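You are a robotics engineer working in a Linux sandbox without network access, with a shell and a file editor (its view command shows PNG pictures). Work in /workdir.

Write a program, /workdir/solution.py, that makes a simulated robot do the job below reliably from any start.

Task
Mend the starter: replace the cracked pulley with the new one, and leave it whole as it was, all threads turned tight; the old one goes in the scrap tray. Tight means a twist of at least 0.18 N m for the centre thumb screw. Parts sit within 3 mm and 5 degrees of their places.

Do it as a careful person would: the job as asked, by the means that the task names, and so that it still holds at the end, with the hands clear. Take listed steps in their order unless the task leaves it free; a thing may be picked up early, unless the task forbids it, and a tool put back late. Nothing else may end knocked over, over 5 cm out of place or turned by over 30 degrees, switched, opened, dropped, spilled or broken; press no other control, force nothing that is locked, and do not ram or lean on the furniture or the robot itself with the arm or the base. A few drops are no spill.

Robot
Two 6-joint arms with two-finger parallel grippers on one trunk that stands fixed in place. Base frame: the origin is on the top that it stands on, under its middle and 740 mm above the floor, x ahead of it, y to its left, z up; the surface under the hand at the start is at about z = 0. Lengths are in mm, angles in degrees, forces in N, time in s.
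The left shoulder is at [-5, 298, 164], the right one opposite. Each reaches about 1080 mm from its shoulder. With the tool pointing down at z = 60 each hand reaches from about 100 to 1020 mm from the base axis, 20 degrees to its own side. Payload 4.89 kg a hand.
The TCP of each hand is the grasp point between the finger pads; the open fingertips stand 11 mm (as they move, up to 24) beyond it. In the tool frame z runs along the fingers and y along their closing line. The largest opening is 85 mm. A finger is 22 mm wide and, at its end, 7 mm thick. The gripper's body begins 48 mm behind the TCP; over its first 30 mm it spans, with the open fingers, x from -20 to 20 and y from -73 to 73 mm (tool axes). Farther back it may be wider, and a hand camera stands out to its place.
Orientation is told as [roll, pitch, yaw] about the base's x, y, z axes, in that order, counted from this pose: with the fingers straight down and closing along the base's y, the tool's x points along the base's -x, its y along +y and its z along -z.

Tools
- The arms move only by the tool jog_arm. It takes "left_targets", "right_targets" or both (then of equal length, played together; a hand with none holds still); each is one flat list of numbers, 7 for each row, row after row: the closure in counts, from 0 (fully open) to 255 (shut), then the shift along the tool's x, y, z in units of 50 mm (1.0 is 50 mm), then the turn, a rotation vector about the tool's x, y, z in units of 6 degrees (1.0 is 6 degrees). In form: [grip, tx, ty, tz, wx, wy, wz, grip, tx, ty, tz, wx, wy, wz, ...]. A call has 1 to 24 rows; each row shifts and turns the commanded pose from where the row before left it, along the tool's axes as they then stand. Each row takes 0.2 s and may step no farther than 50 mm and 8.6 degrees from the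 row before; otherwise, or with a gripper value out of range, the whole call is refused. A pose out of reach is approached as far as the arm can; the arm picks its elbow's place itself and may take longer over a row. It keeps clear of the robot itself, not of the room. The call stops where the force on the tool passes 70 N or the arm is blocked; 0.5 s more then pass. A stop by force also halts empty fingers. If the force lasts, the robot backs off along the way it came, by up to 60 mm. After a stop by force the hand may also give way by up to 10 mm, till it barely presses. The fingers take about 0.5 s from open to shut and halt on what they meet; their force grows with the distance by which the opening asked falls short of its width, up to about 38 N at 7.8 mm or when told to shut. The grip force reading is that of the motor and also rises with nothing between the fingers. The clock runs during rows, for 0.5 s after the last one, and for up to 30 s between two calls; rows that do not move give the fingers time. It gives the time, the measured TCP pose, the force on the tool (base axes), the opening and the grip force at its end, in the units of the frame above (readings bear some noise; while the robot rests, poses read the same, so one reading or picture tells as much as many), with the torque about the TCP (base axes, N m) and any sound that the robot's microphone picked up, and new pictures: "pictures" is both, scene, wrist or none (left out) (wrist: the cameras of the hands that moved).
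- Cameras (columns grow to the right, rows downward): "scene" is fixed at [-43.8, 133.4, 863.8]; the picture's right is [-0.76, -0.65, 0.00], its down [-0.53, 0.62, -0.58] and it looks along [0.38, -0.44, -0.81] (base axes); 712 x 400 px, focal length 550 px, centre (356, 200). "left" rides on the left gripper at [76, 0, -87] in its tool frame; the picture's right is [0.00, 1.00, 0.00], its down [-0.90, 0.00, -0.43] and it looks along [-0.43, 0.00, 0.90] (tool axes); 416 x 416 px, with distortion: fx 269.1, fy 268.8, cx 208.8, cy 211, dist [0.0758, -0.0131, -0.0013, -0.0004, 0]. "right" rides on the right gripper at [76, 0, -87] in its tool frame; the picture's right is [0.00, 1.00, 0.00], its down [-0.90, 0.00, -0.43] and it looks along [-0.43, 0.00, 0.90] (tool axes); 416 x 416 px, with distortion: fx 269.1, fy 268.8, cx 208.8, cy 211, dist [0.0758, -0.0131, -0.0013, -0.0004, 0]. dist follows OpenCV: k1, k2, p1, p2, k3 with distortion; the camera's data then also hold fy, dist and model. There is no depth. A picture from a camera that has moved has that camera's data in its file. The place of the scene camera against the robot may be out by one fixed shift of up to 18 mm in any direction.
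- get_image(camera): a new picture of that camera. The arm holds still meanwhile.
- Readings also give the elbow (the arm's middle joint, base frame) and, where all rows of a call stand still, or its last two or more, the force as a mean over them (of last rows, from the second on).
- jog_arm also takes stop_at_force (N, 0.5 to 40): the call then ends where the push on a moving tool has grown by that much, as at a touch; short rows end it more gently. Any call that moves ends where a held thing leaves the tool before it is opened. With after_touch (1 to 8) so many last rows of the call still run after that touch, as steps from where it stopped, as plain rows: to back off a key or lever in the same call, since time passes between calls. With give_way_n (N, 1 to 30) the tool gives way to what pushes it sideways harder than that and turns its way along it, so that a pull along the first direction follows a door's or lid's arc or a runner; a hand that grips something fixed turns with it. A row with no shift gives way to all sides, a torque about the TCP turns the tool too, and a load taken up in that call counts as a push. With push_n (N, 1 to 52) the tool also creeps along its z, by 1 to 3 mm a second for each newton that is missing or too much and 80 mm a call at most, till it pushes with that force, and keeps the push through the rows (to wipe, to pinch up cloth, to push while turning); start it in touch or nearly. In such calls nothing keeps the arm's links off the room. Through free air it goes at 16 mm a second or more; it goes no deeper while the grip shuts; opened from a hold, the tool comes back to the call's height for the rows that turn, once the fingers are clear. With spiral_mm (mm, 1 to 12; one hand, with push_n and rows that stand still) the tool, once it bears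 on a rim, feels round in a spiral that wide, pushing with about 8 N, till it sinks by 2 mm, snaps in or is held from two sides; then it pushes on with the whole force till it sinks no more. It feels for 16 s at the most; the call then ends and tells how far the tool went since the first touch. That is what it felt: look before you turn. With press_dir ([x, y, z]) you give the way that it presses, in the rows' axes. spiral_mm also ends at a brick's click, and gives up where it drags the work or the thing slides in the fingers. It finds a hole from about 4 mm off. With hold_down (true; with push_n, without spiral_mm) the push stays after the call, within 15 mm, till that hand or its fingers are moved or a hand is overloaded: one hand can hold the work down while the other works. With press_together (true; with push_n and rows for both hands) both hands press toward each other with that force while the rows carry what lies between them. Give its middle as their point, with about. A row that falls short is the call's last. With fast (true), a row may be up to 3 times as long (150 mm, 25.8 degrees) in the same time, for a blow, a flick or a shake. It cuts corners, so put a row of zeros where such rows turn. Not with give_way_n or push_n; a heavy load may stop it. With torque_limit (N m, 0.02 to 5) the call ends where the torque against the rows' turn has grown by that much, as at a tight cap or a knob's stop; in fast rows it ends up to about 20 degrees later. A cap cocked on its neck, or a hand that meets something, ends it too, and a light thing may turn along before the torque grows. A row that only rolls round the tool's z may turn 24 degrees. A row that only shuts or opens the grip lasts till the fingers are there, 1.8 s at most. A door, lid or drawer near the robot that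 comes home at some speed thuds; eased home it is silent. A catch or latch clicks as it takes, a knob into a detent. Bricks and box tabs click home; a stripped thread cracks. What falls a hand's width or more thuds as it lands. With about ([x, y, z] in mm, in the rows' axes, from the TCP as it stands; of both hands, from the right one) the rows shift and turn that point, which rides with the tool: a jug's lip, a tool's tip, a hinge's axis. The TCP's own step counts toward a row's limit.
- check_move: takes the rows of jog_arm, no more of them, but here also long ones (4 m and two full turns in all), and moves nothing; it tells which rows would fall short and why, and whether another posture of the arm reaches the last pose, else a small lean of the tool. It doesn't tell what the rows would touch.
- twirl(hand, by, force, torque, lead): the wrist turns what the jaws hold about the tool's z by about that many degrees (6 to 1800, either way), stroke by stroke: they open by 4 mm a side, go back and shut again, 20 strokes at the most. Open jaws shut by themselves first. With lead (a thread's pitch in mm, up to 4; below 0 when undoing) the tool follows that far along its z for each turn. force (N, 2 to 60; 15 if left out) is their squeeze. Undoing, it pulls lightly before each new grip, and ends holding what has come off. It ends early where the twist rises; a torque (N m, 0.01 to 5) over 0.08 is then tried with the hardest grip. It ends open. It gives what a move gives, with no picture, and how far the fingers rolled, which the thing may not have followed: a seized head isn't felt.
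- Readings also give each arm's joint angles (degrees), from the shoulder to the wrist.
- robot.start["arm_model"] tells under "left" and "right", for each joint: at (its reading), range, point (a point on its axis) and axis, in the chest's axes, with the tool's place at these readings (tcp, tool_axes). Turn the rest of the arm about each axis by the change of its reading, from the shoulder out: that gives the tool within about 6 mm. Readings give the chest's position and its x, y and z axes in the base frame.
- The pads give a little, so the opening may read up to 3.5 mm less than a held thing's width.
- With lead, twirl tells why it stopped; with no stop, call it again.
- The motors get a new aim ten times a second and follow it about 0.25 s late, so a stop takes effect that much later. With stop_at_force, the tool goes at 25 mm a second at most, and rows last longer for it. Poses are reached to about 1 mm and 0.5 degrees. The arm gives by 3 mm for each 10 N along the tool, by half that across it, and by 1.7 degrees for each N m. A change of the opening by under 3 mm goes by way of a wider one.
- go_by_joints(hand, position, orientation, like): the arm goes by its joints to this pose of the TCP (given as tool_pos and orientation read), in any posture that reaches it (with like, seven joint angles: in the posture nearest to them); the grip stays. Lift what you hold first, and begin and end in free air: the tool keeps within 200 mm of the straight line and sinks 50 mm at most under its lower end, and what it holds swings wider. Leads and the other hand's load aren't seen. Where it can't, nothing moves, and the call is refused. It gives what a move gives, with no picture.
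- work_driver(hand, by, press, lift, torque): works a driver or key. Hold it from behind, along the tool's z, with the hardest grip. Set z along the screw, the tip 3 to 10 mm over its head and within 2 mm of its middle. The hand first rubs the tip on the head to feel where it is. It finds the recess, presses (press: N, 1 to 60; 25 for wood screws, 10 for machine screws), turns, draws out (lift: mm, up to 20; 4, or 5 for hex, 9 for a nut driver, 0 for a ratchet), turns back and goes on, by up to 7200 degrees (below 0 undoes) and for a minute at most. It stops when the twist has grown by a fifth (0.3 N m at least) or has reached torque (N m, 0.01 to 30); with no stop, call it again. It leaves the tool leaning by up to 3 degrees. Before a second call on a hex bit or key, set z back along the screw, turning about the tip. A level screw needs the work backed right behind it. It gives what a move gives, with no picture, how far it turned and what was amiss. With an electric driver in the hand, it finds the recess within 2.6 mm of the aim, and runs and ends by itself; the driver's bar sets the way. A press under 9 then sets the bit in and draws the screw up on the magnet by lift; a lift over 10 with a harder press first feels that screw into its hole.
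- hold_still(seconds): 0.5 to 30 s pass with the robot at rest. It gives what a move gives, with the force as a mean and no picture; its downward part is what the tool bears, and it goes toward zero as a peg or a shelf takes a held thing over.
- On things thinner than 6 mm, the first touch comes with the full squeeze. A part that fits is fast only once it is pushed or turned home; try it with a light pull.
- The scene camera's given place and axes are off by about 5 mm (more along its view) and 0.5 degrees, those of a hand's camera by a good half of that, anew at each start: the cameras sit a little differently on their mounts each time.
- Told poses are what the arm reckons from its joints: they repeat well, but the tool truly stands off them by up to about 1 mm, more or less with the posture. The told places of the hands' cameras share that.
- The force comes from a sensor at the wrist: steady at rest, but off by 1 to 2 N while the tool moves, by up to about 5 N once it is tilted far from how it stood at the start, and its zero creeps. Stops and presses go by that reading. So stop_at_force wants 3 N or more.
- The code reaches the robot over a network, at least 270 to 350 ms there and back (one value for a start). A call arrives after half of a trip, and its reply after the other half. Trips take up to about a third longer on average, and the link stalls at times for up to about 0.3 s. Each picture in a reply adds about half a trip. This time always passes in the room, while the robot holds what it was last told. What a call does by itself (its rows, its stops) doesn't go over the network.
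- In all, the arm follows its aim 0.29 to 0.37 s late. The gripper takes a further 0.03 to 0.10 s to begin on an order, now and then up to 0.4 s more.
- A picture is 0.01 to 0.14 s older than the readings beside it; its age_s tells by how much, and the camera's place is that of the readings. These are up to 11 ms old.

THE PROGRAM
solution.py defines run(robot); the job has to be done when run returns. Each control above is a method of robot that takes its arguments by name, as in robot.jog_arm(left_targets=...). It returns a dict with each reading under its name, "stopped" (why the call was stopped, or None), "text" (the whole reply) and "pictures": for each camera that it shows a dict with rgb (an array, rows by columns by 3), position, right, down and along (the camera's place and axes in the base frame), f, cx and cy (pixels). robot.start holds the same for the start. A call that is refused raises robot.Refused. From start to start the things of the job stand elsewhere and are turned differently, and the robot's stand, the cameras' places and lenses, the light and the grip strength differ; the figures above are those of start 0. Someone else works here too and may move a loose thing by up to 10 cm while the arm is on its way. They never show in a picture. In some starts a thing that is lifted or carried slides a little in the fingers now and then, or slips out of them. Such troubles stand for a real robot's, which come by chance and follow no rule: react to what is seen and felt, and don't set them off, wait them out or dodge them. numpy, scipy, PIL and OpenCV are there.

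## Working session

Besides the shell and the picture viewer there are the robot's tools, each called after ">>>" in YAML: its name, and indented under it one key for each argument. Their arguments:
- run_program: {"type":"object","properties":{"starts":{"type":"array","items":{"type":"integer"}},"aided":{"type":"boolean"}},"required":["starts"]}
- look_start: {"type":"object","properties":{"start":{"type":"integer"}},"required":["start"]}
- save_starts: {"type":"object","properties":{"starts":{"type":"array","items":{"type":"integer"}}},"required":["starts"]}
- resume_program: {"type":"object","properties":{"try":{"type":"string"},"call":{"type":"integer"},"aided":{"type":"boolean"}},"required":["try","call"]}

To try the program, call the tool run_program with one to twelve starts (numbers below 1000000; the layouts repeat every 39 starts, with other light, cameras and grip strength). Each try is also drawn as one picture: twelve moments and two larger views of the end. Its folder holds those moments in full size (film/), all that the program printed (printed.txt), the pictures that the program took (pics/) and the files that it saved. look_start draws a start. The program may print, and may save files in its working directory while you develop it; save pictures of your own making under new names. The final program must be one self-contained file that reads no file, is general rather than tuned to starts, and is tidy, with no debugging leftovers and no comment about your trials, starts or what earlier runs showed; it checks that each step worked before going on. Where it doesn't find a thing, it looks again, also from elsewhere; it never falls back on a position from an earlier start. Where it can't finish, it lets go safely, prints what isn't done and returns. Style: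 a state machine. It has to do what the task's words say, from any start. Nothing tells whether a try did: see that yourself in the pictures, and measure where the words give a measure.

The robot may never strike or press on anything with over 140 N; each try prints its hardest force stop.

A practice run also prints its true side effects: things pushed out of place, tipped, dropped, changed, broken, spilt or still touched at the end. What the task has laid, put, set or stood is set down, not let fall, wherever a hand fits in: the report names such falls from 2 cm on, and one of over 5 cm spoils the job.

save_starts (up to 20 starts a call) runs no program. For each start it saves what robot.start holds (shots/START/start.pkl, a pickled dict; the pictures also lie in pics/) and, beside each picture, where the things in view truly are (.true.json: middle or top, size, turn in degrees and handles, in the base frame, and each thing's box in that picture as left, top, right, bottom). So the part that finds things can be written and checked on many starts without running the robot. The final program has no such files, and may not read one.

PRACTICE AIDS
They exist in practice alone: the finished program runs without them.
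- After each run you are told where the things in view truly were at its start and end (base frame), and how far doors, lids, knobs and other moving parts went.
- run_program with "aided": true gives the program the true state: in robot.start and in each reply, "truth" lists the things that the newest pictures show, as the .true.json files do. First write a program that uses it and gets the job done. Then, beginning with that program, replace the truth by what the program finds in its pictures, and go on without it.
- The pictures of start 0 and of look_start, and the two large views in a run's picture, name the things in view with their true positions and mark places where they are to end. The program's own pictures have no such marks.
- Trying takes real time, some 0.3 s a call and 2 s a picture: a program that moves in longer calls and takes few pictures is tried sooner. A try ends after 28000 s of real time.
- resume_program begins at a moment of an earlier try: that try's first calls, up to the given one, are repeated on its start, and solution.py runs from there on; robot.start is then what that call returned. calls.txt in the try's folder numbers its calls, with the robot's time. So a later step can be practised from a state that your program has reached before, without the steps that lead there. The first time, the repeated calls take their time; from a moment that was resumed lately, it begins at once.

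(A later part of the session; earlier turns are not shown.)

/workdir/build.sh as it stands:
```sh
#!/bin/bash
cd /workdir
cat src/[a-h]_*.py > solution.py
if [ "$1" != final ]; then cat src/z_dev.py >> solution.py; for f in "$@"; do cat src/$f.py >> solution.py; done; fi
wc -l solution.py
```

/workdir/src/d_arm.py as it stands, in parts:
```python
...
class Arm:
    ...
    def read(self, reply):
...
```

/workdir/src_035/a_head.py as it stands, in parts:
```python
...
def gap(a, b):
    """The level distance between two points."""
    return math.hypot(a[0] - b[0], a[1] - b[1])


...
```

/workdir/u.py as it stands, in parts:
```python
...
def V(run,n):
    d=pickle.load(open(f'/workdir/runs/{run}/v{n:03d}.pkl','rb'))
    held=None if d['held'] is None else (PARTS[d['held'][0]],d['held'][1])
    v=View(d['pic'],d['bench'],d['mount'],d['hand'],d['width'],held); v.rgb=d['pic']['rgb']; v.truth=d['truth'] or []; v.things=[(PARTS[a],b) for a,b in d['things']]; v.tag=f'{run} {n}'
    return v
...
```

>>> run_program:
  starts: [31,51,42,1008,1026,1044,1017,1032,1020,1039,1023,1047]
  aided: true

```text
start 31: the program ran to its end; ended at 62 s after 30 calls; force stops 0; side effects: none; picture: runs/037_start31/film.png
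truly, at the start (base frame, mm): recoil starter housing middle [305.0, -320.0, 24.0], turned -90.0 degrees; new pulley middle [200.0, -155.0, 16.0], turned 31.0 degrees; starter pawl middle [332.0, -327.0, 39.0], turned -90.0 degrees; starter pawl middle [297.0, -313.0, 39.0], turned 90.0 degrees; friction plate middle [315.0, -320.0, 47.0], turned -90.0 degrees; centre thumb screw middle [315.0, -320.0, 50.0], turned -90.0 degrees; cracked pulley middle [315.0, -320.0, 28.0], turned -90.0 degrees; scrap top [310.0, -540.0, 4.0], turned -90.0 degrees; scrap tray middle [310.0, -540.0, 14.0], turned -90.0 degrees; leaflet middle [615.0, -334.0, 133.0], turned -85.0 degrees; screw stand middle [395.0, -130.0, 10.0], turned -90.0 degrees; case thumb nut middle [367.0, 75.0, 8.0], turned -90.0 degrees; case thumb nut middle [429.0, 75.0, 8.0], turned -90.0 degrees; case thumb nut middle [305.0, 75.0, 8.0], turned -90.0 degrees; grease stopper middle [305.0, 185.0, 17.0], turned -90.0 degrees; gear case cover middle [412.0, 227.0, 22.0], turned -90.0 degrees
truly, at the end (base frame, mm): recoil starter housing middle [305.0, -320.0, 24.0], turned -90.0 degrees; new pulley middle [200.0, -155.0, 16.0], turned 31.0 degrees; friction plate middle [315.0, -320.0, 47.0], turned -90.0 degrees; centre thumb screw middle [315.0, -320.0, 50.0], turned -90.0 degrees; cracked pulley middle [315.0, -320.0, 28.0], turned -90.0 degrees; scrap top [310.0, -540.0, 4.0], turned -90.0 degrees; screw stand middle [395.0, -130.0, 10.0], turned -90.0 degrees; scrap tray middle [310.0, -540.0, 14.0], turned -90.0 degrees; leaflet middle [615.0, -334.0, 133.0], turned -85.0 degrees; case thumb nut middle [305.0, 75.0, 8.0], turned -90.0 degrees; case thumb nut middle [367.0, 75.0, 8.0],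 turned -90.0 degrees

start 51: the program ran to its end; ended at 85 s after 36 calls; force stops 0; side effects: none; picture: runs/037_start51/film.png
truly, at the start (base frame, mm): recoil starter housing middle [205.0, -420.0, 24.0], turned -90.0 degrees; new pulley middle [168.0, -159.0, 16.0], turned 65.0 degrees; friction plate middle [215.0, -420.0, 47.0], turned -90.0 degrees; centre thumb screw middle [215.0, -420.0, 50.0], turned -90.0 degrees; cracked pulley middle [215.0, -420.0, 28.0], turned -90.0 degrees; scrap top [210.0, -640.0, 4.0], turned -90.0 degrees; case thumb nut middle [329.0, -25.0, 8.0], turned -90.0 degrees; case thumb nut middle [267.0, -25.0, 8.0], turned -90.0 degrees; gear case cover middle [312.0, 127.0, 22.0], turned -90.0 degrees; screw stand middle [295.0, -230.0, 10.0], turned -90.0 degrees; scrap tray middle [210.0, -640.0, 14.0], turned -90.0 degrees; upper handle shell middle [223.0, -1218.0, 7.0], turned -86.0 degrees; leaflet middle [451.0, -385.0, 133.0], turned -90.0 degrees
truly, at the end (base frame, mm): recoil starter housing middle [205.0, -420.0, 24.0], turned -90.0 degrees; new pulley middle [168.0, -159.0, 16.0], turned 65.0 degrees; starter pawl middle [197.0, -413.0, 39.0], turned 90.0 degrees; friction plate middle [215.0, -420.0, 47.0], turned -90.0 degrees; centre thumb screw middle [215.0, -420.0, 50.0], turned -90.0 degrees; cracked pulley middle [215.0, -420.0, 28.0], turned -90.0 degrees; scrap top [210.0, -640.0, 4.0], turned -90.0 degrees; screw stand middle [295.0, -230.0, 10.0], turned -90.0 degrees; leaflet middle [451.0, -385.0, 133.0], turned -90.0 degrees; scrap tray middle [210.0, -640.0, 14.0], turned -90.0 degrees

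start 42: the program ran to its end; ended at 56 s after 27 calls; force stops 0; side effects: none; picture: runs/037_start42/film.png
truly, at the start (base frame, mm): recoil starter housing middle [205.0, -420.0, 24.0], turned -90.0 degrees; friction plate middle [215.0, -420.0, 47.0], turned -90.0 degrees; centre thumb screw middle [215.0, -420.0, 50.0], turned -90.0 degrees; cracked pulley middle [215.0, -420.0, 28.0], turned -90.0 degrees; scrap top [210.0, -640.0, 4.0], turned -90.0 degrees; case thumb nut middle [329.0, -25.0, 8.0], turned -90.0 degrees; gear case cover middle [312.0, 127.0, 22.0], turned -90.0 degrees; screw stand middle [295.0, -230.0, 10.0], turned -90.0 degrees; scrap tray middle [210.0, -640.0, 14.0], turned -90.0 degrees; throttle lockout lever middle [67.0, -1186.0, 10.0], turned -84.0 degrees; leaflet middle [461.0, -423.0, 133.0], turned -84.0 degrees; upper handle shell middle [223.0, -1218.0, 7.0], turned -86.0 degrees
truly, at the end (base frame, mm): recoil starter housing middle [205.0, -420.0, 24.0], turned -90.0 degrees; new pulley middle [147.0, -214.0, 16.0], turned 28.0 degrees; starter pawl middle [197.0, -413.0, 39.0], turned 90.0 degrees; friction plate middle [215.0, -420.0, 47.0], turned -90.0 degrees; centre thumb screw middle [215.0, -420.0, 50.0], turned -90.0 degrees; cracked pulley middle [215.0, -420.0, 28.0], turned -90.0 degrees; scrap top [210.0, -640.0, 4.0], turned -90.0 degrees; screw stand middle [295.0, -230.0, 10.0], turned -90.0 degrees; leaflet middle [461.0, -423.0, 133.0], turned -84.0 degrees; scrap tray middle [210.0, -640.0, 14.0], turned -90.0 degrees

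start 1008: the program ran to its end; ended at 57 s after 32 calls; force stops 0; side effects: none; picture: runs/037_start1008/film.png
truly, at the start (base frame, mm): recoil starter housing middle [205.0, -420.0, 24.0], turned -90.0 degrees; new pulley middle [202.0, -112.0, 16.0], turned -88.0 degrees; friction plate middle [215.0, -420.0, 47.0], turned -90.0 degrees; centre thumb screw middle [215.0, -420.0, 50.0], turned -90.0 degrees; cracked pulley middle [215.0, -420.0, 28.0], turned -90.0 degrees; scrap top [210.0, -640.0, 4.0], turned -90.0 degrees; case thumb nut middle [329.0, -25.0, 8.0], turned -90.0 degrees; case thumb nut middle [267.0, -25.0, 8.0], turned -90.0 degrees; gear case cover middle [312.0, 127.0, 22.0], turned -90.0 degrees; case thumb nut middle [205.0, -25.0, 8.0], turned -90.0 degrees; grease stopper middle [205.0, 85.0, 17.0], turned -90.0 degrees; scrap tray middle [210.0, -640.0, 14.0], turned -90.0 degrees; screw stand middle [295.0, -230.0, 10.0], turned -90.0 degrees; pin block middle [205.0, 140.0, 7.0], turned -90.0 degrees; upper handle shell middle [223.0, -1218.0, 7.0], turned -86.0 degrees
truly, at the end (base frame, mm): recoil starter housing middle [205.0, -420.0, 24.0], turned -90.0 degrees; new pulley middle [202.0, -112.0, 16.0], turned -88.0 degrees; starter pawl middle [197.0, -413.0, 39.0], turned 90.0 degrees; friction plate middle [215.0, -420.0, 47.0], turned -90.0 degrees; centre thumb screw middle [215.0, -420.0, 50.0], turned -90.0 degrees; cracked pulley middle [215.0, -420.0, 28.0], turned -90.0 degrees; scrap top [210.0, -640.0, 4.0], turned -90.0 degrees; screw stand middle [295.0, -230.0, 10.0], turned -90.0 degrees; scrap tray middle [210.0, -640.0, 14.0], turned -90.0 degrees; leaflet middle [480.0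, -553.0, 133.0], turned -93.0 degrees; case thumb nut middle [205.0, -25.0, 8.0], turned -90.0 degrees; case thumb nut middle [267.0, -25.0, 8.0], turned -90.0 degrees

start 1026: the program ran to its end; ended at 59 s after 30 calls; force stops 0; side effects: none; picture: runs/037_start1026/film.png
truly, at the start (base frame, mm): recoil starter housing middle [205.0, -420.0, 24.0], turned -90.0 degrees; starter pawl middle [197.0, -413.0, 39.0], turned 90.0 degrees; friction plate middle [215.0, -420.0, 47.0], turned -90.0 degrees; centre thumb screw middle [215.0, -420.0, 50.0], turned -90.0 degrees; cracked pulley middle [215.0, -420.0, 28.0], turned -90.0 degrees; scrap top [210.0, -640.0, 4.0], turned -90.0 degrees; case thumb nut middle [329.0, -25.0, 8.0], turned -90.0 degrees; case thumb nut middle [267.0, -25.0, 8.0], turned -90.0 degrees; screw stand middle [295.0, -230.0, 10.0], turned -90.0 degrees; gear case cover middle [312.0, 127.0, 22.0], turned -90.0 degrees; scrap tray middle [210.0, -640.0, 14.0], turned -90.0 degrees; leaflet middle [451.0, -385.0, 133.0], turned -90.0 degrees; upper handle shell middle [223.0, -1218.0, 7.0], turned -86.0 degrees
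truly, at the end (base frame, mm): recoil starter housing middle [205.0, -420.0, 24.0], turned -90.0 degrees; new pulley middle [168.0, -159.0, 16.0], turned 65.0 degrees; starter pawl middle [197.0, -413.0, 39.0], turned 90.0 degrees; friction plate middle [215.0, -420.0, 47.0], turned -90.0 degrees; centre thumb screw middle [215.0, -420.0, 50.0], turned -90.0 degrees; cracked pulley middle [215.0, -420.0, 28.0], turned -90.0 degrees; scrap top [210.0, -640.0, 4.0], turned -90.0 degrees; screw stand middle [295.0, -230.0, 10.0], turned -90.0 degrees; leaflet middle [451.0, -385.0, 133.0], turned -90.0 degrees; scrap tray middle [210.0, -640.0, 14.0], turned -90.0 degrees

start 1044: the program ran to its end; ended at 64 s after 30 calls; force stops 0; side effects: none; picture: runs/037_start1044/film.png
truly, at the start (base frame, mm): recoil starter housing middle [255.0, -270.0, 24.0], turned -90.0 degrees; new pulley middle [135.0, -80.0, 16.0], turned -62.0 degrees; starter pawl middle [247.0, -263.0, 39.0], turned 90.0 degrees; friction plate middle [265.0, -270.0, 47.0], turned -90.0 degrees; centre thumb screw middle [265.0, -270.0, 50.0], turned -90.0 degrees; cracked pulley middle [265.0, -270.0, 28.0], turned -90.0 degrees; scrap top [260.0, -490.0, 4.0], turned -90.0 degrees; leaflet middle [569.0, -351.0, 133.0], turned -93.0 degrees; scrap tray middle [260.0, -490.0, 14.0], turned -90.0 degrees; screw stand middle [345.0, -80.0, 10.0], turned -90.0 degrees; case thumb nut middle [379.0, 125.0, 8.0], turned -90.0 degrees; case thumb nut middle [317.0, 125.0, 8.0], turned -90.0 degrees; case thumb nut middle [255.0, 125.0, 8.0], turned -90.0 degrees
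truly, at the end (base frame, mm): recoil starter housing middle [255.0, -270.0, 24.0], turned -90.0 degrees; new pulley middle [135.0, -80.0, 16.0], turned -62.0 degrees; starter pawl middle [247.0, -263.0, 39.0], turned 90.0 degrees; friction plate middle [265.0, -270.0, 47.0], turned -90.0 degrees; centre thumb screw middle [265.0, -270.0, 50.0], turned -90.0 degrees; cracked pulley middle [265.0, -270.0, 28.0], turned -90.0 degrees; scrap top [260.0, -490.0, 4.0], turned -90.0 degrees; screw stand middle [345.0, -80.0, 10.0], turned -90.0 degrees; scrap tray middle [260.0, -490.0, 14.0], turned -90.0 degrees; leaflet middle [569.0, -351.0, 133.0], turned -93.0 degrees; case thumb nut middle [255.0, 125.0, 8.0], turned -90.0 degrees; case thumb nut middle [317.0, 125.0, 8.0], turned -90.0 degrees

start 1017: the program ran to its end; ended at 59 s after 30 calls; force stops 0; side effects: none; picture: runs/037_start1017/film.png
truly, at the start (base frame, mm): recoil starter housing middle [205.0, -420.0, 24.0], turned -90.0 degrees; new pulley middle [148.0, -214.0, 16.0], turned 28.0 degrees; starter pawl middle [197.0, -413.0, 39.0], turned 90.0 degrees; friction plate middle [215.0, -420.0, 47.0], turned -90.0 degrees; centre thumb screw middle [215.0, -420.0, 50.0], turned -90.0 degrees; cracked pulley middle [215.0, -420.0, 28.0], turned -90.0 degrees; scrap top [210.0, -640.0, 4.0], turned -90.0 degrees; case thumb nut middle [329.0, -25.0, 8.0], turned -90.0 degrees; gear case cover middle [312.0, 127.0, 22.0], turned -90.0 degrees; screw stand middle [295.0, -230.0, 10.0], turned -90.0 degrees; scrap tray middle [210.0, -640.0, 14.0], turned -90.0 degrees; throttle lockout lever middle [68.0, -1186.0, 10.0], turned -84.0 degrees; leaflet middle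 [461.0, -423.0, 133.0], turned -84.0 degrees; upper handle shell middle [223.0, -1218.0, 7.0], turned -86.0 degrees
truly, at the end (base frame, mm): recoil starter housing middle [205.0, -420.0, 24.0], turned -90.0 degrees; new pulley middle [148.0, -214.0, 16.0], turned 28.0 degrees; starter pawl middle [197.0, -413.0, 39.0], turned 90.0 degrees; friction plate middle [215.0, -420.0, 47.0], turned -90.0 degrees; centre thumb screw middle [215.0, -420.0, 50.0], turned -90.0 degrees; cracked pulley middle [215.0, -420.0, 28.0], turned -90.0 degrees; scrap top [210.0, -640.0, 4.0], turned -90.0 degrees; screw stand middle [295.0, -230.0, 10.0], turned -90.0 degrees; leaflet middle [461.0, -423.0, 133.0], turned -84.0 degrees; scrap tray middle [210.0, -640.0, 14.0], turned -90.0 degrees

start 1032: the program ran to its end; ended at 56 s after 30 calls; force stops 0; side effects: none; picture: runs/037_start1032/film.png
truly, at the start (base frame, mm): recoil starter housing middle [305.0, -320.0, 24.0], turned -90.0 degrees; new pulley middle [177.0, -103.0, 16.0], turned 152.0 degrees; starter pawl middle [333.0, -327.0, 39.0], turned -90.0 degrees; friction plate middle [315.0, -320.0, 47.0], turned -90.0 degrees; centre thumb screw middle [315.0, -320.0, 50.0], turned -90.0 degrees; cracked pulley middle [315.0, -320.0, 28.0], turned -90.0 degrees; scrap top [310.0, -540.0, 4.0], turned -90.0 degrees; screw stand middle [395.0, -130.0, 10.0], turned -90.0 degrees; leaflet middle [593.0, -384.0, 133.0], turned -100.0 degrees; case thumb nut middle [429.0, 75.0, 8.0], turned -90.0 degrees; case thumb nut middle [367.0, 75.0, 8.0], turned -90.0 degrees; case thumb nut middle [305.0, 75.0, 8.0], turned -90.0 degrees; scrap tray middle [310.0, -540.0, 14.0],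 turned -90.0 degrees; gear case cover middle [412.0, 227.0, 22.0], turned -90.0 degrees; pin block middle [305.0, 240.0, 7.0], turned -90.0 degrees
truly, at the end (base frame, mm): recoil starter housing middle [305.0, -320.0, 24.0], turned -90.0 degrees; new pulley middle [177.0, -103.0, 16.0], turned 152.0 degrees; friction plate middle [315.0, -320.0, 47.0], turned -90.0 degrees; centre thumb screw middle [315.0, -320.0, 50.0], turned -90.0 degrees; cracked pulley middle [315.0, -320.0, 28.0], turned -90.0 degrees; scrap top [310.0, -540.0, 4.0], turned -90.0 degrees; screw stand middle [395.0, -130.0, 10.0], turned -90.0 degrees; scrap tray middle [310.0, -540.0, 14.0], turned -90.0 degrees; leaflet middle [593.0, -384.0, 133.0], turned -100.0 degrees

start 1020: the program ran to its end; ended at 54 s after 29 calls; force stops 0; side effects: none; picture: runs/037_start1020/film.png
truly, at the start (base frame, mm): recoil starter housing middle [309.0, -369.0, 24.0], turned -82.0 degrees; new pulley middle [273.0, -160.0, 16.0], turned 39.0 degrees; starter pawl middle [301.0, -363.0, 39.0], turned 98.0 degrees; friction plate middle [319.0, -368.0, 47.0], turned -82.0 degrees; centre thumb screw middle [319.0, -368.0, 50.0], turned -82.0 degrees; cracked pulley middle [319.0, -368.0, 28.0], turned -82.0 degrees; scrap top [310.0, -590.0, 4.0], turned -90.0 degrees; case thumb nut middle [429.0, 25.0, 8.0], turned -90.0 degrees; case thumb nut middle [367.0, 25.0, 8.0], turned -90.0 degrees; screw stand middle [395.0, -180.0, 10.0], turned -90.0 degrees; gear case cover middle [412.0, 177.0, 22.0], turned -90.0 degrees; scrap tray middle [310.0, -590.0, 14.0], turned -90.0 degrees
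truly, at the end (base frame, mm): recoil starter housing middle [309.0, -369.0, 24.0], turned -82.0 degrees; new pulley middle [273.0, -160.0, 16.0], turned 39.0 degrees; starter pawl middle [301.0, -363.0, 39.0], turned 98.0 degrees; friction plate middle [319.0, -368.0, 47.0], turned -82.0 degrees; centre thumb screw middle [319.0, -368.0, 50.0], turned -82.0 degrees; cracked pulley middle [319.0, -368.0, 28.0], turned -82.0 degrees; scrap top [310.0, -590.0, 4.0], turned -90.0 degrees; screw stand middle [395.0, -180.0, 10.0], turned -90.0 degrees; scrap tray middle [310.0, -590.0, 14.0], turned -90.0 degrees; leaflet middle [613.0, -438.0, 133.0], turned -95.0 degrees

start 1039: the program ran to its end; ended at 58 s after 30 calls; force stops 0; side effects: none; picture: runs/037_start1039/film.png
truly, at the start (base frame, mm): recoil starter housing middle [305.0, -320.0, 24.0], turned -90.0 degrees; friction plate middle [315.0, -320.0, 47.0], turned -90.0 degrees; centre thumb screw middle [315.0, -320.0, 50.0], turned -90.0 degrees; cracked pulley middle [315.0, -320.0, 28.0], turned -90.0 degrees; scrap top [310.0, -540.0, 4.0], turned -90.0 degrees; screw stand middle [395.0, -130.0, 10.0], turned -90.0 degrees; scrap tray middle [310.0, -540.0, 14.0], turned -90.0 degrees; case thumb nut middle [367.0, 75.0, 8.0], turned -90.0 degrees; case thumb nut middle [429.0, 75.0, 8.0], turned -90.0 degrees; case thumb nut middle [305.0, 75.0, 8.0], turned -90.0 degrees; leaflet middle [571.0, -395.0, 133.0], turned -81.0 degrees; grease stopper middle [305.0, 185.0, 17.0], turned -90.0 degrees; gear case cover middle [412.0, 227.0, 22.0], turned -90.0 degrees; pin block middle [305.0, 240.0, 7.0], turned -90.0 degrees
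truly, at the end (base frame, mm): recoil starter housing middle [305.0, -320.0, 24.0], turned -90.0 degrees; new pulley middle [181.0, -122.0, 16.0], turned 84.0 degrees; starter pawl middle [297.0, -313.0, 39.0], turned 90.0 degrees; friction plate middle [315.0, -320.0, 47.0], turned -90.0 degrees; centre thumb screw middle [315.0, -320.0, 50.0], turned -90.0 degrees; cracked pulley middle [315.0, -320.0, 28.0], turned -90.0 degrees; scrap top [310.0, -540.0, 4.0], turned -90.0 degrees; screw stand middle [395.0, -130.0, 10.0], turned -90.0 degrees; scrap tray middle [310.0, -540.0, 14.0], turned -90.0 degrees; leaflet middle [571.0, -395.0, 133.0], turned -81.0 degrees; case thumb nut middle [367.0, 75.0, 8.0], turned -90.0 degrees; case thumb nut middle [429.0, 75.0, 8.0], turned -90.0 degrees

start 1023: the program ran to its end; ended at 55 s after 27 calls; force stops 0; side effects: none; picture: runs/037_start1023/film.png
truly, at the start (base frame, mm): recoil starter housing middle [205.0, -420.0, 24.0], turned -90.0 degrees; friction plate middle [215.0, -420.0, 47.0], turned -90.0 degrees; centre thumb screw middle [215.0, -420.0, 50.0], turned -90.0 degrees; cracked pulley middle [215.0, -420.0, 28.0], turned -90.0 degrees; scrap top [210.0, -640.0, 4.0], turned -90.0 degrees; case thumb nut middle [329.0, -25.0, 8.0], turned -90.0 degrees; gear case cover middle [312.0, 127.0, 22.0], turned -90.0 degrees; grease stopper middle [205.0, 85.0, 17.0], turned -90.0 degrees; leaflet middle [465.0, -378.0, 133.0], turned -86.0 degrees; pin block middle [205.0, 140.0, 7.0], turned -90.0 degrees; scrap tray middle [210.0, -640.0, 14.0], turned -90.0 degrees; throttle lockout lever middle [67.0, -1186.0, 10.0], turned -84.0 degrees; upper handle shell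 middle [223.0, -1218.0, 7.0], turned -86.0 degrees
truly, at the end (base frame, mm): recoil starter housing middle [205.0, -420.0, 24.0], turned -90.0 degrees; new pulley middle [159.0, -187.0, 16.0], turned -110.0 degrees; starter pawl middle [197.0, -413.0, 39.0], turned 90.0 degrees; friction plate middle [215.0, -420.0, 47.0], turned -90.0 degrees; centre thumb screw middle [215.0, -420.0, 50.0], turned -90.0 degrees; cracked pulley middle [215.0, -420.0, 28.0], turned -90.0 degrees; scrap top [210.0, -640.0, 4.0], turned -90.0 degrees; screw stand middle [295.0, -230.0, 10.0], turned -90.0 degrees; scrap tray middle [210.0, -640.0, 14.0], turned -90.0 degrees; leaflet middle [465.0, -378.0, 133.0], turned -86.0 degrees

start 1047: the program ran to its end; ended at 59 s after 30 calls; force stops 0; side effects: none; picture: runs/037_start1047/film.png
truly, at the start (base frame, mm): recoil starter housing middle [205.0, -420.0, 24.0], turned -90.0 degrees; friction plate middle [215.0, -420.0, 47.0], turned -90.0 degrees; centre thumb screw middle [215.0, -420.0, 50.0], turned -90.0 degrees; cracked pulley middle [215.0, -420.0, 28.0], turned -90.0 degrees; scrap top [210.0, -640.0, 4.0], turned -90.0 degrees; case thumb nut middle [329.0, -25.0, 8.0], turned -90.0 degrees; gear case cover middle [312.0, 127.0, 22.0], turned -90.0 degrees; scrap tray middle [210.0, -640.0, 14.0], turned -90.0 degrees; case thumb nut middle [205.0, -25.0, 8.0], turned -90.0 degrees; upper handle shell middle [223.0, -1218.0, 7.0], turned -86.0 degrees; pin block middle [205.0, 140.0, 7.0], turned -90.0 degrees
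truly, at the end (base frame, mm): recoil starter housing middle [205.0, -420.0, 24.0], turned -90.0 degrees; new pulley middle [202.0, -112.0, 16.0], turned -88.0 degrees; starter pawl middle [197.0, -413.0, 39.0], turned 90.0 degrees; friction plate middle [215.0, -420.0, 47.0], turned -90.0 degrees; centre thumb screw middle [215.0, -420.0, 50.0], turned -90.0 degrees; cracked pulley middle [215.0, -420.0, 28.0], turned -90.0 degrees; scrap top [210.0, -640.0, 4.0], turned -90.0 degrees; screw stand middle [295.0, -230.0, 10.0], turned -90.0 degrees; scrap tray middle [210.0, -640.0, 14.0], turned -90.0 degrees; leaflet middle [480.0, -553.0, 133.0], turned -93.0 degrees; case thumb nut middle [205.0, -25.0, 8.0], turned -90.0 degrees; case thumb nut middle [267.0, -25.0, 8.0], turned -90.0 degrees; case thumb nut middle [329.0, -25.0, 8.0], turned -90.0 degrees
```

```bash
cd /workdir && for d in runs/037_*; do echo "$d looks $(grep -c '  look' $d/log.txt) $(grep -E ' cal |TROUBLE|Error' $d/log.txt | cut -c1-170)"; done; cat > /tmp/t.py <<'E'
exec(open('/workdir/u.py').read())
import os
for run in sorted(glob.glob('runs/037_*')):
    run=os.path.basename(run); looks={}
    for l in open(f'runs/{run}/log.txt'):
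        w=l.split()
        if len(w)>2 and w[1]=='STATE': st=w[2]; looks[st]=[]
        if len(w)>2 and w[1]=='look': looks[st].append(int(w[2]))
    v=V(run,looks['calibrate_left'][0]); known={q.name:f for q,f in v.things}
    T={t['name']:t for n in looks['survey'] for t in V(run,n).truth}
    print(run,len(looks['survey']),len(looks['calibrate_left']),['%.1f'%gap(known[a][:3,3],T[b]['centre']) for a,b in (('housing','friction plate'),('new pulley','new pulley'),('screw stand','screw stand'))])
E
python3 /tmp/t.py
```

```text
runs/037_start1008 looks 9   56.8   cal [-1.67, 0.3, 3.85, 0.01, 0.45, 0.09] 0.99/0.95 1.00/0.93 1.00/0.77 1.00/0.80 1.00/0.95 ERR [1.  0.8] z0.0 yaw 0.3 tilt 0
runs/037_start1017 looks 9   58.4   cal [-4.88, -0.75, 4.55, -0.03, 0.31, -0.39] 0.99/0.95 1.00/0.81 1.00/0.75 1.00/0.81 1.00/0.95 ERR [-0.3  0.9] z0.0 yaw 0.3 tilt 0
runs/037_start1020 looks 9   53.0   cal [0.21, 2.17, -2.42, 0.16, -0.04, 0.33] 1.00/0.77 1.00/0.80 1.00/0.77 1.00/0.80 1.00/0.82 ERR [0.2 0.2] z0.0 yaw -0.5 tilt 0
runs/037_start1023 looks 8   54.4   cal [1.25, -0.58, -3.21, -0.15, -0.3, 0.03] 1.00/0.81 0.99/0.95 1.00/0.76 1.00/0.80 1.00/0.94 ERR [-0.3 -0.6] z0.0 yaw -0.3 tilt 0
runs/037_start1026 looks 9   58.1   cal [-0.06, -3.25, 5.45, 0.25, 0.29, -0.21] 1.00/0.92 1.00/0.76 0.37/0.79 1.00/0.80 1.00/0.95 ERR [-0.1 -0.3] z0.0 yaw 0.1 tilt 0
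runs/037_start1032 looks 9   55.5   cal [-2.57, 0.67, 3.17, -0.02, 0.08, 0.08] 1.00/0.77 1.00/0.81 1.00/0.76 1.00/0.81 1.00/0.81 ERR [0.8 0.5] z0.0 yaw -0.1 tilt 0
runs/037_start1039 looks 9   57.8   cal [1.87, 1.19, 4.09, -0.18, 0.21, 0.18] 1.00/0.77 1.00/0.80 1.00/0.77 1.00/0.80 1.00/0.83 ERR [-1.3  0.1] z0.0 yaw 0.0 tilt 0
runs/037_start1044 looks 9   63.2   cal [2.08, -0.12, 3.97, -0.16, 0.24, 0.41] 0.99/0.77 1.00/0.79 0.99/0.77 1.00/0.80 0.98/0.82 ERR [0.5 0.1] z0.0 yaw -0.1 tilt 0
runs/037_start1047 looks 9   57.8   cal [0.85, -0.89, 4.24, 0.33, -0.29, 0.13] 0.98/0.95 0.99/0.93 1.00/0.77 1.00/0.80 0.99/0.95 ERR [-0.4  0.7] z0.0 yaw -0.2 tilt 0
runs/037_start31 looks 9   61.3   cal [-2.8, -2.22, 7.3, 0.03, 0.11, -0.3] 1.00/0.81 1.00/0.76 0.34/0.80 1.00/0.81 1.00/0.81 ERR [ 0.2 -0.6] z0.0 yaw 0.0 tilt 0
runs/037_start42 looks 8   55.4   cal [-1.55, -0.32, -1.09, 0.38, 0.19, -0.05] 1.00/0.82 0.98/0.95 1.00/0.76 1.00/0.80 1.00/0.95 ERR [-0.2 -0.2] z0.0 yaw -0.0 tilt 0
runs/037_start51 looks 11   84.0   cal [-0.98, -1.33, -4.08, -0.06, -0.2, 0.18] 0.99/0.81 0.94/0.95 1.00/0.76 0.99/0.80 0.99/0.95 ERR [ 0.2 -0.4] z0.0 yaw -0.2 tilt 0
037_start1008 4 5 ['3.7', '3.3', '2.4']
037_start1017 4 5 ['4.1', '3.4', '2.2']
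037_start1020 4 5 ['1.9', '1.5', '0.9']
037_start1023 4 4 ['1.1', '1.9', '1.0']
037_start1026 4 5 ['2.9', '3.6', '3.3']
037_start1032 4 5 ['4.1', '3.7', '3.9']
037_start1039 4 5 ['7.5', '6.5', '5.2']
037_start1044 4 5 ['4.2', '4.0', '4.3']
037_start1047 4 5 ['1.2', '0.9', '2.6']
037_start31 4 5 ['2.1', '2.0', '6.7']
037_start42 4 4 ['2.9', '2.0', '1.7']
037_start51 7 4 ['0.8', '2.6', '1.8']
```

View /workdir/runs/036_start33/film.png

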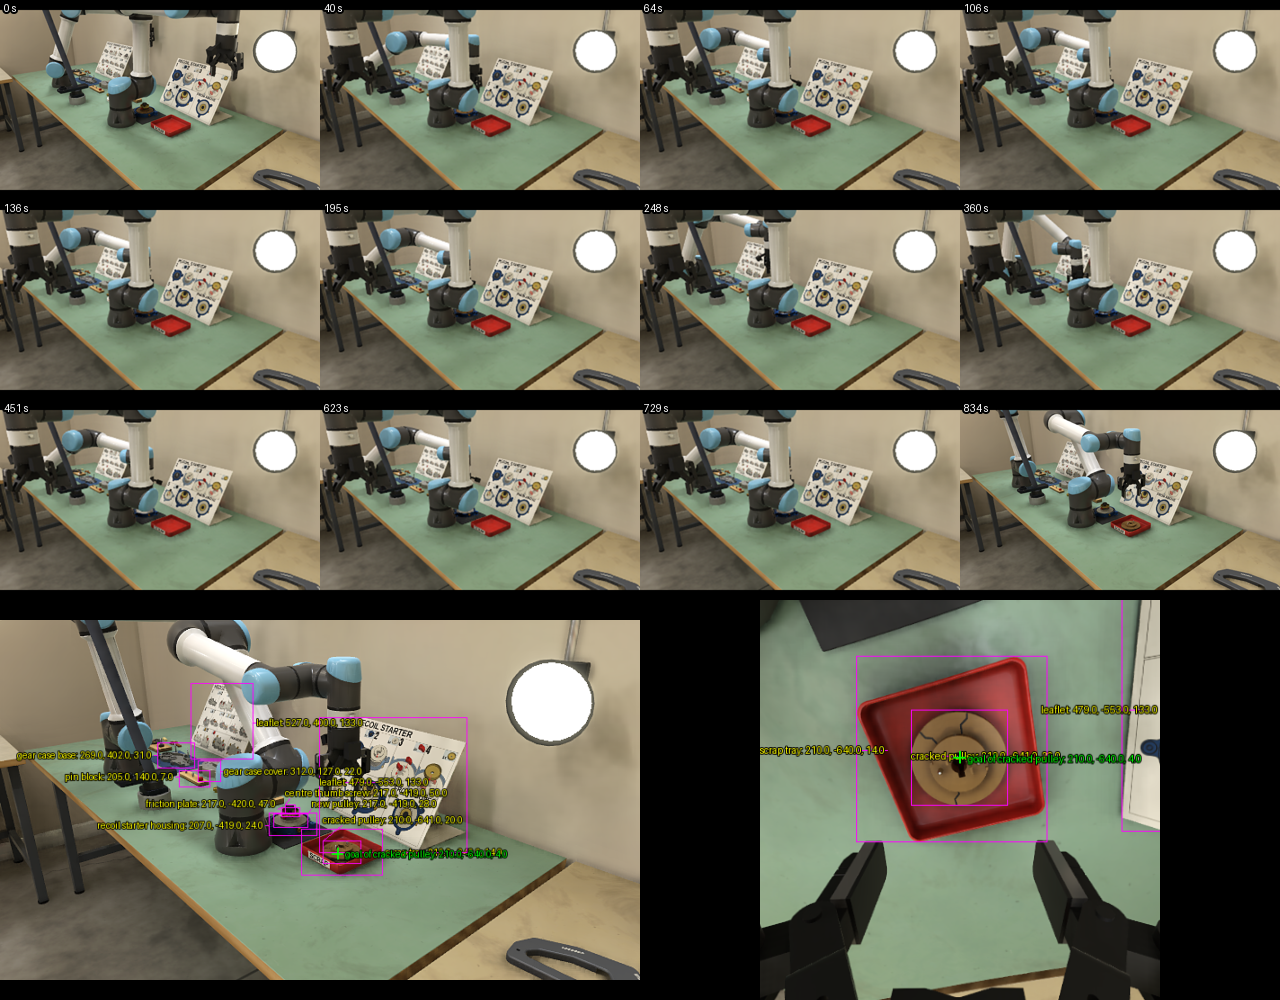

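```bash
cd /workdir && ls runs/036_start33/pics/*left.png | wc -l && python3 -c "
import cv2,numpy as np,glob,os
fs=sorted(glob.glob('runs/036_start33/pics/*_left.png'))[14:62]
ims=[]
for f in fs:
    im=cv2.resize(cv2.imread(f),(200,200),interpolation=cv2.INTER_AREA); cv2.putText(im,os.path.basename(f)[:3],(3,14),0,0.5,(0,255,255),1); ims.append(im)
while len(ims)%8: ims.append(ims[0]*0)
cv2.imwrite('/tmp/s33.png',np.vstack([np.hstack(ims[i:i+8]) for i in range(0,len(ims),8)]))
"
```

```text
57
```

View /tmp/s33.png

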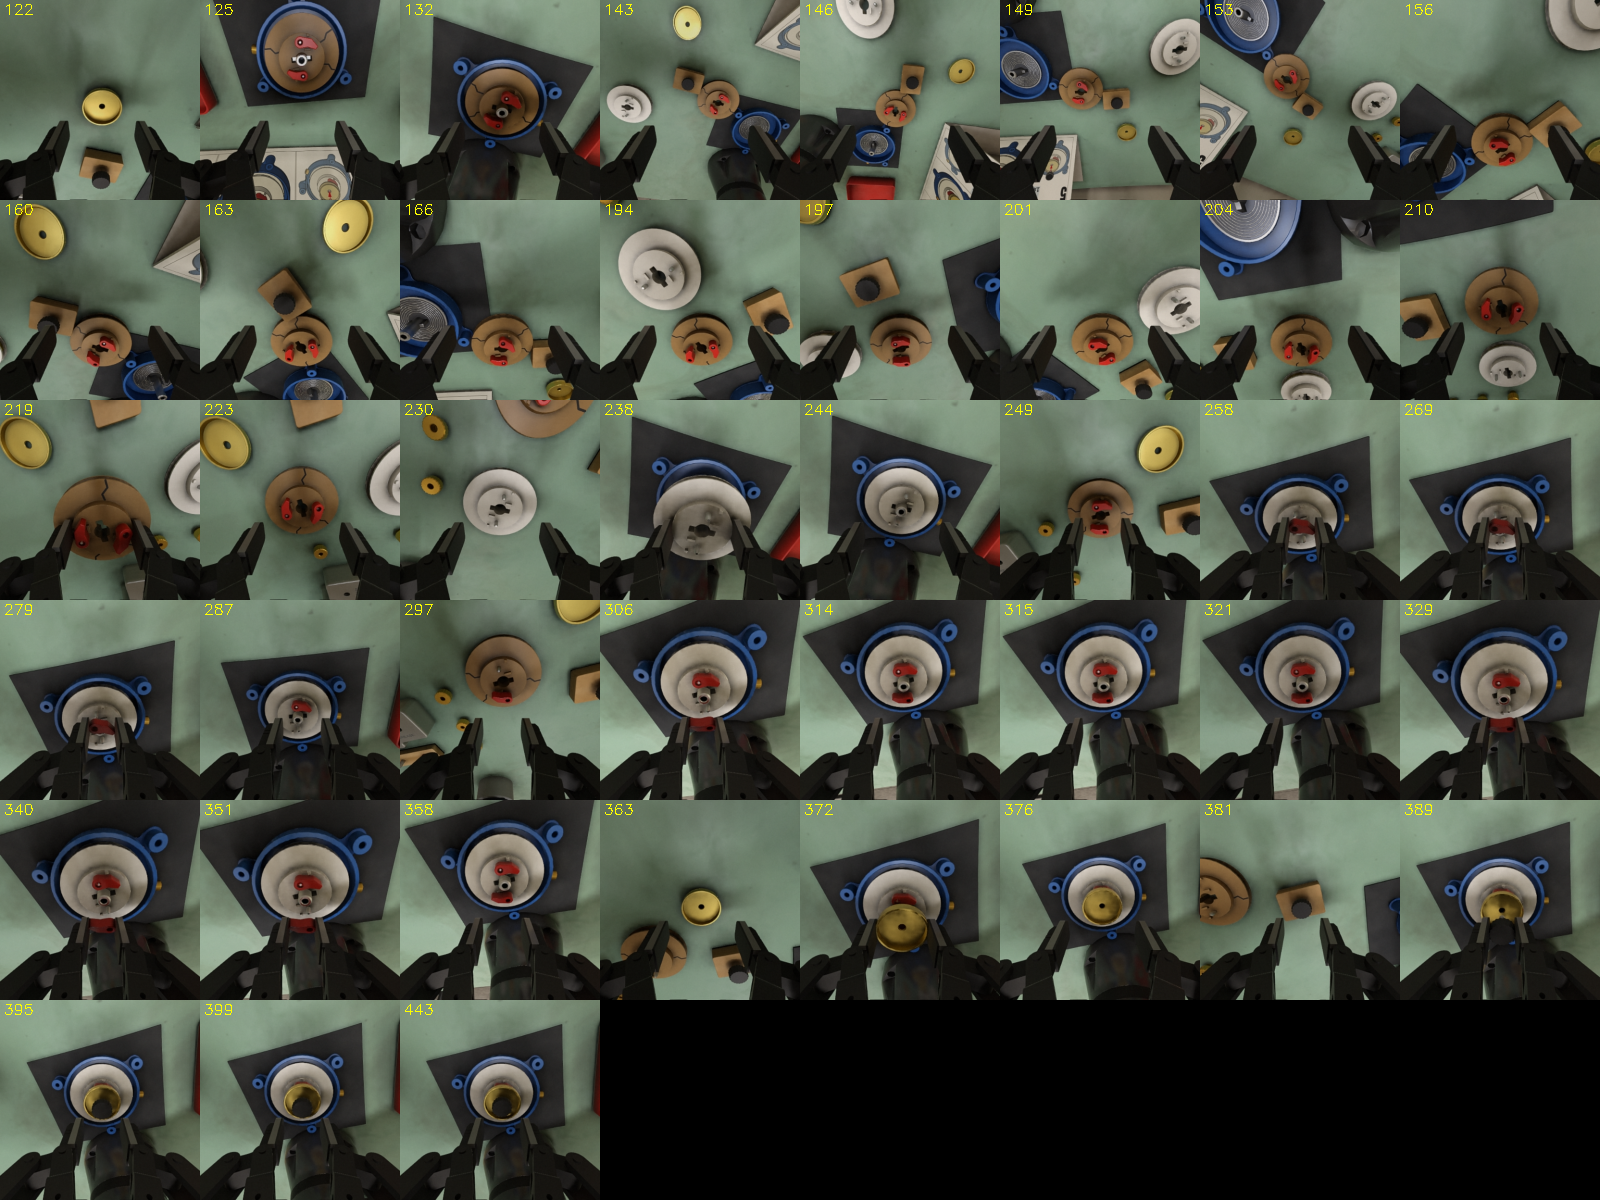

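```bash
cd /workdir && ./build.sh && cp -r src src_038
```

```text
1919 solution.py
```

>>> run_program:
  starts: [33,31,1017,1026,1039,1008]
  aided: true

```text
start 33: the program ran to its end; ended at 715 s after 373 calls; force stops 0; side effects: none; picture: runs/038_start33/film.png
truly, at the start (base frame, mm): recoil starter housing middle [205.0, -420.0, 24.0], turned -90.0 degrees; new pulley middle [202.0, -112.0, 16.0], turned -88.0 degrees; friction plate middle [215.0, -420.0, 47.0], turned -90.0 degrees; centre thumb screw middle [215.0, -420.0, 50.0], turned -90.0 degrees; cracked pulley middle [215.0, -420.0, 28.0], turned -90.0 degrees; scrap top [210.0, -640.0, 4.0], turned -90.0 degrees; gear case cover middle [312.0, 127.0, 22.0], turned -90.0 degrees; scrap tray middle [210.0, -640.0, 14.0], turned -90.0 degrees; throttle lockout lever middle [67.0, -1186.0, 10.0], turned -84.0 degrees; upper handle shell middle [223.0, -1218.0, 7.0], turned -86.0 degrees
truly, at the end (base frame, mm): recoil starter housing middle [205.0, -420.0, 24.0], turned -90.0 degrees; new pulley middle [214.0, -420.0, 28.0], turned -90.0 degrees; starter pawl middle [231.0, -427.0, 39.0], turned -90.0 degrees; friction plate middle [214.0, -420.0, 47.0], turned 5.0 degrees; centre thumb screw middle [214.0, -420.0, 50.0], turned 177.0 degrees; cracked pulley middle [209.0, -640.0, 20.0], turned -75.0 degrees; scrap top [210.0, -640.0, 4.0], turned -90.0 degrees; scrap tray middle [210.0, -640.0, 14.0], turned -90.0 degrees; leaflet middle [527.0, 400.0, 133.0], turned -90.0 degrees; leaflet middle [479.0, -553.0, 133.0], turned -93.0 degrees; gear case cover middle [312.0, 127.0, 22.0], turned -90.0 degrees; gear case base middle [269.0, 402.0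, 31.0], turned -90.0 degrees; pin block middle [205.0, 140.0, 7.0], turned -90.0 degrees
remove_pulley: the cracked pulley slipped out of the fingers
The starter is mended, and the old pulley is in the scrap tray.

start 31: the program ran to its end; ended at 602 s after 286 calls; force stops 0; side effects: none; picture: runs/038_start31/film.png
truly, at the start (base frame, mm): recoil starter housing middle [305.0, -320.0, 24.0], turned -90.0 degrees; new pulley middle [200.0, -155.0, 16.0], turned 31.0 degrees; starter pawl middle [332.0, -327.0, 39.0], turned -90.0 degrees; starter pawl middle [297.0, -313.0, 39.0], turned 90.0 degrees; friction plate middle [315.0, -320.0, 47.0], turned -90.0 degrees; centre thumb screw middle [315.0, -320.0, 50.0], turned -90.0 degrees; cracked pulley middle [315.0, -320.0, 28.0], turned -90.0 degrees; scrap top [310.0, -540.0, 4.0], turned -90.0 degrees; scrap tray middle [310.0, -540.0, 14.0], turned -90.0 degrees; leaflet middle [615.0, -334.0, 133.0], turned -85.0 degrees; screw stand middle [395.0, -130.0, 10.0], turned -90.0 degrees; case thumb nut middle [367.0, 75.0, 8.0], turned -90.0 degrees; case thumb nut middle [429.0, 75.0, 8.0], turned -90.0 degrees; case thumb nut middle [305.0, 75.0, 8.0], turned -90.0 degrees; grease stopper middle [305.0, 185.0, 17.0], turned -90.0 degrees; gear case cover middle [412.0, 227.0, 22.0], turned -90.0 degrees
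truly, at the end (base frame, mm): recoil starter housing middle [306.0, -323.0, 24.0], turned -90.0 degrees; new pulley middle [316.0, -323.0, 28.0], turned 91.0 degrees; starter pawl middle [299.0, -316.0, 39.0], turned 92.0 degrees; friction plate middle [316.0, -323.0, 47.0], turned -69.0 degrees; centre thumb screw middle [316.0, -322.0, 50.0], turned 177.0 degrees; cracked pulley middle [311.0, -542.0, 20.0], turned -91.0 degrees; scrap top [310.0, -540.0, 4.0], turned -90.0 degrees; scrap tray middle [310.0, -540.0, 14.0], turned -90.0 degrees; leaflet middle [627.0, 500.0, 133.0], turned -90.0 degrees; leaflet middle [615.0, -334.0, 133.0], turned -85.0 degrees; case thumb nut middle [429.0, 75.0, 8.0], turned -90.0 degrees; gear case base middle [369.0, 502.0, 31.0], turned -90.0 degrees
The starter is mended, and the old pulley is in the scrap tray.

start 1017: the program ran to its end; ended at 591 s after 301 calls; force stops 0; side effects: none; picture: runs/038_start1017/film.png
truly, at the start (base frame, mm): recoil starter housing middle [205.0, -420.0, 24.0], turned -90.0 degrees; new pulley middle [148.0, -214.0, 16.0], turned 28.0 degrees; starter pawl middle [197.0, -413.0, 39.0], turned 90.0 degrees; friction plate middle [215.0, -420.0, 47.0], turned -90.0 degrees; centre thumb screw middle [215.0, -420.0, 50.0], turned -90.0 degrees; cracked pulley middle [215.0, -420.0, 28.0], turned -90.0 degrees; scrap top [210.0, -640.0, 4.0], turned -90.0 degrees; case thumb nut middle [329.0, -25.0, 8.0], turned -90.0 degrees; gear case cover middle [312.0, 127.0, 22.0], turned -90.0 degrees; screw stand middle [295.0, -230.0, 10.0], turned -90.0 degrees; scrap tray middle [210.0, -640.0, 14.0], turned -90.0 degrees; throttle lockout lever middle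 [68.0, -1186.0, 10.0], turned -84.0 degrees; leaflet middle [461.0, -423.0, 133.0], turned -84.0 degrees; upper handle shell middle [223.0, -1218.0, 7.0], turned -86.0 degrees
truly, at the end (base frame, mm): recoil starter housing middle [205.0, -418.0, 24.0], turned -90.0 degrees; new pulley middle [214.0, -418.0, 28.0], turned -90.0 degrees; starter pawl middle [232.0, -424.0, 39.0], turned -91.0 degrees; starter pawl middle [197.0, -411.0, 39.0], turned 90.0 degrees; friction plate middle [214.0, -418.0, 47.0], turned -103.0 degrees; centre thumb screw middle [215.0, -418.0, 50.0], turned 160.0 degrees; cracked pulley middle [208.0, -640.0, 20.0], turned -91.0 degrees; scrap top [210.0, -640.0, 4.0], turned -90.0 degrees; scrap tray middle [210.0, -640.0, 14.0], turned -90.0 degrees; leaflet middle [527.0, 400.0, 133.0], turned -90.0 degrees; leaflet middle [461.0, -423.0, 133.0], turned -84.0 degrees
The starter is mended, and the old pulley is in the scrap tray.

start 1026: the program ran to its end; ended at 624 s after 304 calls; force stops 0; side effects: none; picture: runs/038_start1026/film.png
truly, at the start (base frame, mm): recoil starter housing middle [205.0, -420.0, 24.0], turned -90.0 degrees; starter pawl middle [197.0, -413.0, 39.0], turned 90.0 degrees; friction plate middle [215.0, -420.0, 47.0], turned -90.0 degrees; centre thumb screw middle [215.0, -420.0, 50.0], turned -90.0 degrees; cracked pulley middle [215.0, -420.0, 28.0], turned -90.0 degrees; scrap top [210.0, -640.0, 4.0], turned -90.0 degrees; case thumb nut middle [329.0, -25.0, 8.0], turned -90.0 degrees; case thumb nut middle [267.0, -25.0, 8.0], turned -90.0 degrees; screw stand middle [295.0, -230.0, 10.0], turned -90.0 degrees; gear case cover middle [312.0, 127.0, 22.0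], turned -90.0 degrees; scrap tray middle [210.0, -640.0, 14.0], turned -90.0 degrees; leaflet middle [451.0, -385.0, 133.0], turned -90.0 degrees; upper handle shell middle [223.0, -1218.0, 7.0], turned -86.0 degrees
truly, at the end (base frame, mm): recoil starter housing middle [203.0, -421.0, 24.0], turned -90.0 degrees; new pulley middle [213.0, -421.0, 28.0], turned 90.0 degrees; starter pawl middle [195.0, -414.0, 39.0], turned 90.0 degrees; starter pawl middle [231.0, -428.0, 39.0], turned -91.0 degrees; friction plate middle [214.0, -421.0, 47.0], turned -123.0 degrees; centre thumb screw middle [213.0, -421.0, 50.0], turned 164.0 degrees; cracked pulley middle [210.0, -642.0, 20.0], turned -90.0 degrees; scrap top [210.0, -640.0, 4.0], turned -90.0 degrees; scrap tray middle [210.0, -640.0, 14.0], turned -90.0 degrees; leaflet middle [527.0, 400.0, 133.0], turned -90.0 degrees; leaflet middle [451.0, -385.0, 133.0], turned -90.0 degrees
The starter is mended, and the old pulley is in the scrap tray.

start 1039: the program ran to its end; ended at 630 s after 323 calls; force stops 0; side effects: none; picture: runs/038_start1039/film.png
truly, at the start (base frame, mm): recoil starter housing middle [305.0, -320.0, 24.0], turned -90.0 degrees; friction plate middle [315.0, -320.0, 47.0], turned -90.0 degrees; centre thumb screw middle [315.0, -320.0, 50.0], turned -90.0 degrees; cracked pulley middle [315.0, -320.0, 28.0], turned -90.0 degrees; scrap top [310.0, -540.0, 4.0], turned -90.0 degrees; screw stand middle [395.0, -130.0, 10.0], turned -90.0 degrees; scrap tray middle [310.0, -540.0, 14.0], turned -90.0 degrees; case thumb nut middle [367.0, 75.0, 8.0], turned -90.0 degrees; case thumb nut middle [429.0, 75.0, 8.0], turned -90.0 degrees; case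 thumb nut middle [305.0, 75.0, 8.0], turned -90.0 degrees; leaflet middle [571.0, -395.0, 133.0], turned -81.0 degrees; grease stopper middle [305.0, 185.0, 17.0], turned -90.0 degrees; gear case cover middle [412.0, 227.0, 22.0], turned -90.0 degrees; pin block middle [305.0, 240.0, 7.0], turned -90.0 degrees
truly, at the end (base frame, mm): recoil starter housing middle [304.0, -318.0, 24.0], turned -90.0 degrees; new pulley middle [313.0, -318.0, 28.0], turned 90.0 degrees; starter pawl middle [296.0, -311.0, 39.0], turned 89.0 degrees; friction plate middle [313.0, -318.0, 47.0], turned -90.0 degrees; centre thumb screw middle [314.0, -318.0, 50.0], turned -179.0 degrees; cracked pulley middle [308.0, -541.0, 20.0], turned -90.0 degrees; scrap top [310.0, -540.0, 4.0], turned -90.0 degrees; scrap tray middle [310.0, -540.0, 14.0], turned -90.0 degrees; leaflet middle [571.0, -395.0, 133.0], turned -81.0 degrees; gear case cover middle [412.0, 227.0, 22.0], turned -90.0 degrees; leaflet middle [627.0, 500.0, 133.0], turned -90.0 degrees; case thumb nut middle [429.0, 75.0, 8.0], turned -90.0 degrees; case thumb nut middle [367.0, 75.0, 8.0], turned -90.0 degrees
fit_plate: the friction plate slipped out of the fingers
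The starter is mended, and the old pulley is in the scrap tray.

start 1008: the program ran to its end; ended at 583 s after 301 calls; force stops 0; side effects: none; picture: runs/038_start1008/film.png
truly, at the start (base frame, mm): recoil starter housing middle [205.0, -420.0, 24.0], turned -90.0 degrees; new pulley middle [202.0, -112.0, 16.0], turned -88.0 degrees; friction plate middle [215.0, -420.0, 47.0], turned -90.0 degrees; centre thumb screw middle [215.0, -420.0, 50.0], turned -90.0 degrees; cracked pulley middle [215.0, -420.0, 28.0], turned -90.0 degrees; scrap top [210.0, -640.0, 4.0], turned -90.0 degrees; case thumb nut middle [329.0, -25.0, 8.0], turned -90.0 degrees; case thumb nut middle [267.0, -25.0, 8.0], turned -90.0 degrees; gear case cover middle [312.0, 127.0, 22.0], turned -90.0 degrees; case thumb nut middle [205.0, -25.0, 8.0], turned -90.0 degrees; grease stopper middle [205.0, 85.0, 17.0], turned -90.0 degrees; scrap tray middle [210.0, -640.0, 14.0], turned -90.0 degrees; screw stand middle [295.0, -230.0, 10.0], turned -90.0 degrees; pin block middle [205.0, 140.0, 7.0], turned -90.0 degrees; upper handle shell middle [223.0, -1218.0, 7.0], turned -86.0 degrees
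truly, at the end (base frame, mm): recoil starter housing middle [205.0, -418.0, 24.0], turned -90.0 degrees; new pulley middle [215.0, -418.0, 28.0], turned -90.0 degrees; starter pawl middle [233.0, -424.0, 39.0], turned -91.0 degrees; friction plate middle [216.0, -418.0, 47.0], turned -90.0 degrees; centre thumb screw middle [215.0, -418.0, 50.0], turned 179.0 degrees; cracked pulley middle [209.0, -640.0, 20.0], turned -90.0 degrees; scrap top [210.0, -640.0, 4.0], turned -90.0 degrees; scrap tray middle [210.0, -640.0, 14.0], turned -90.0 degrees; leaflet middle [527.0, 400.0, 133.0], turned -90.0 degrees; leaflet middle [480.0, -553.0, 133.0], turned -93.0 degrees; gear case cover middle [312.0, 127.0, 22.0], turned -90.0 degrees; gear case base middle [269.0, 402.0, 31.0], turned -90.0 degrees; pin block middle [205.0, 140.0, 7.0], turned -90.0 degrees
The starter is mended, and the old pulley is in the scrap tray.
```

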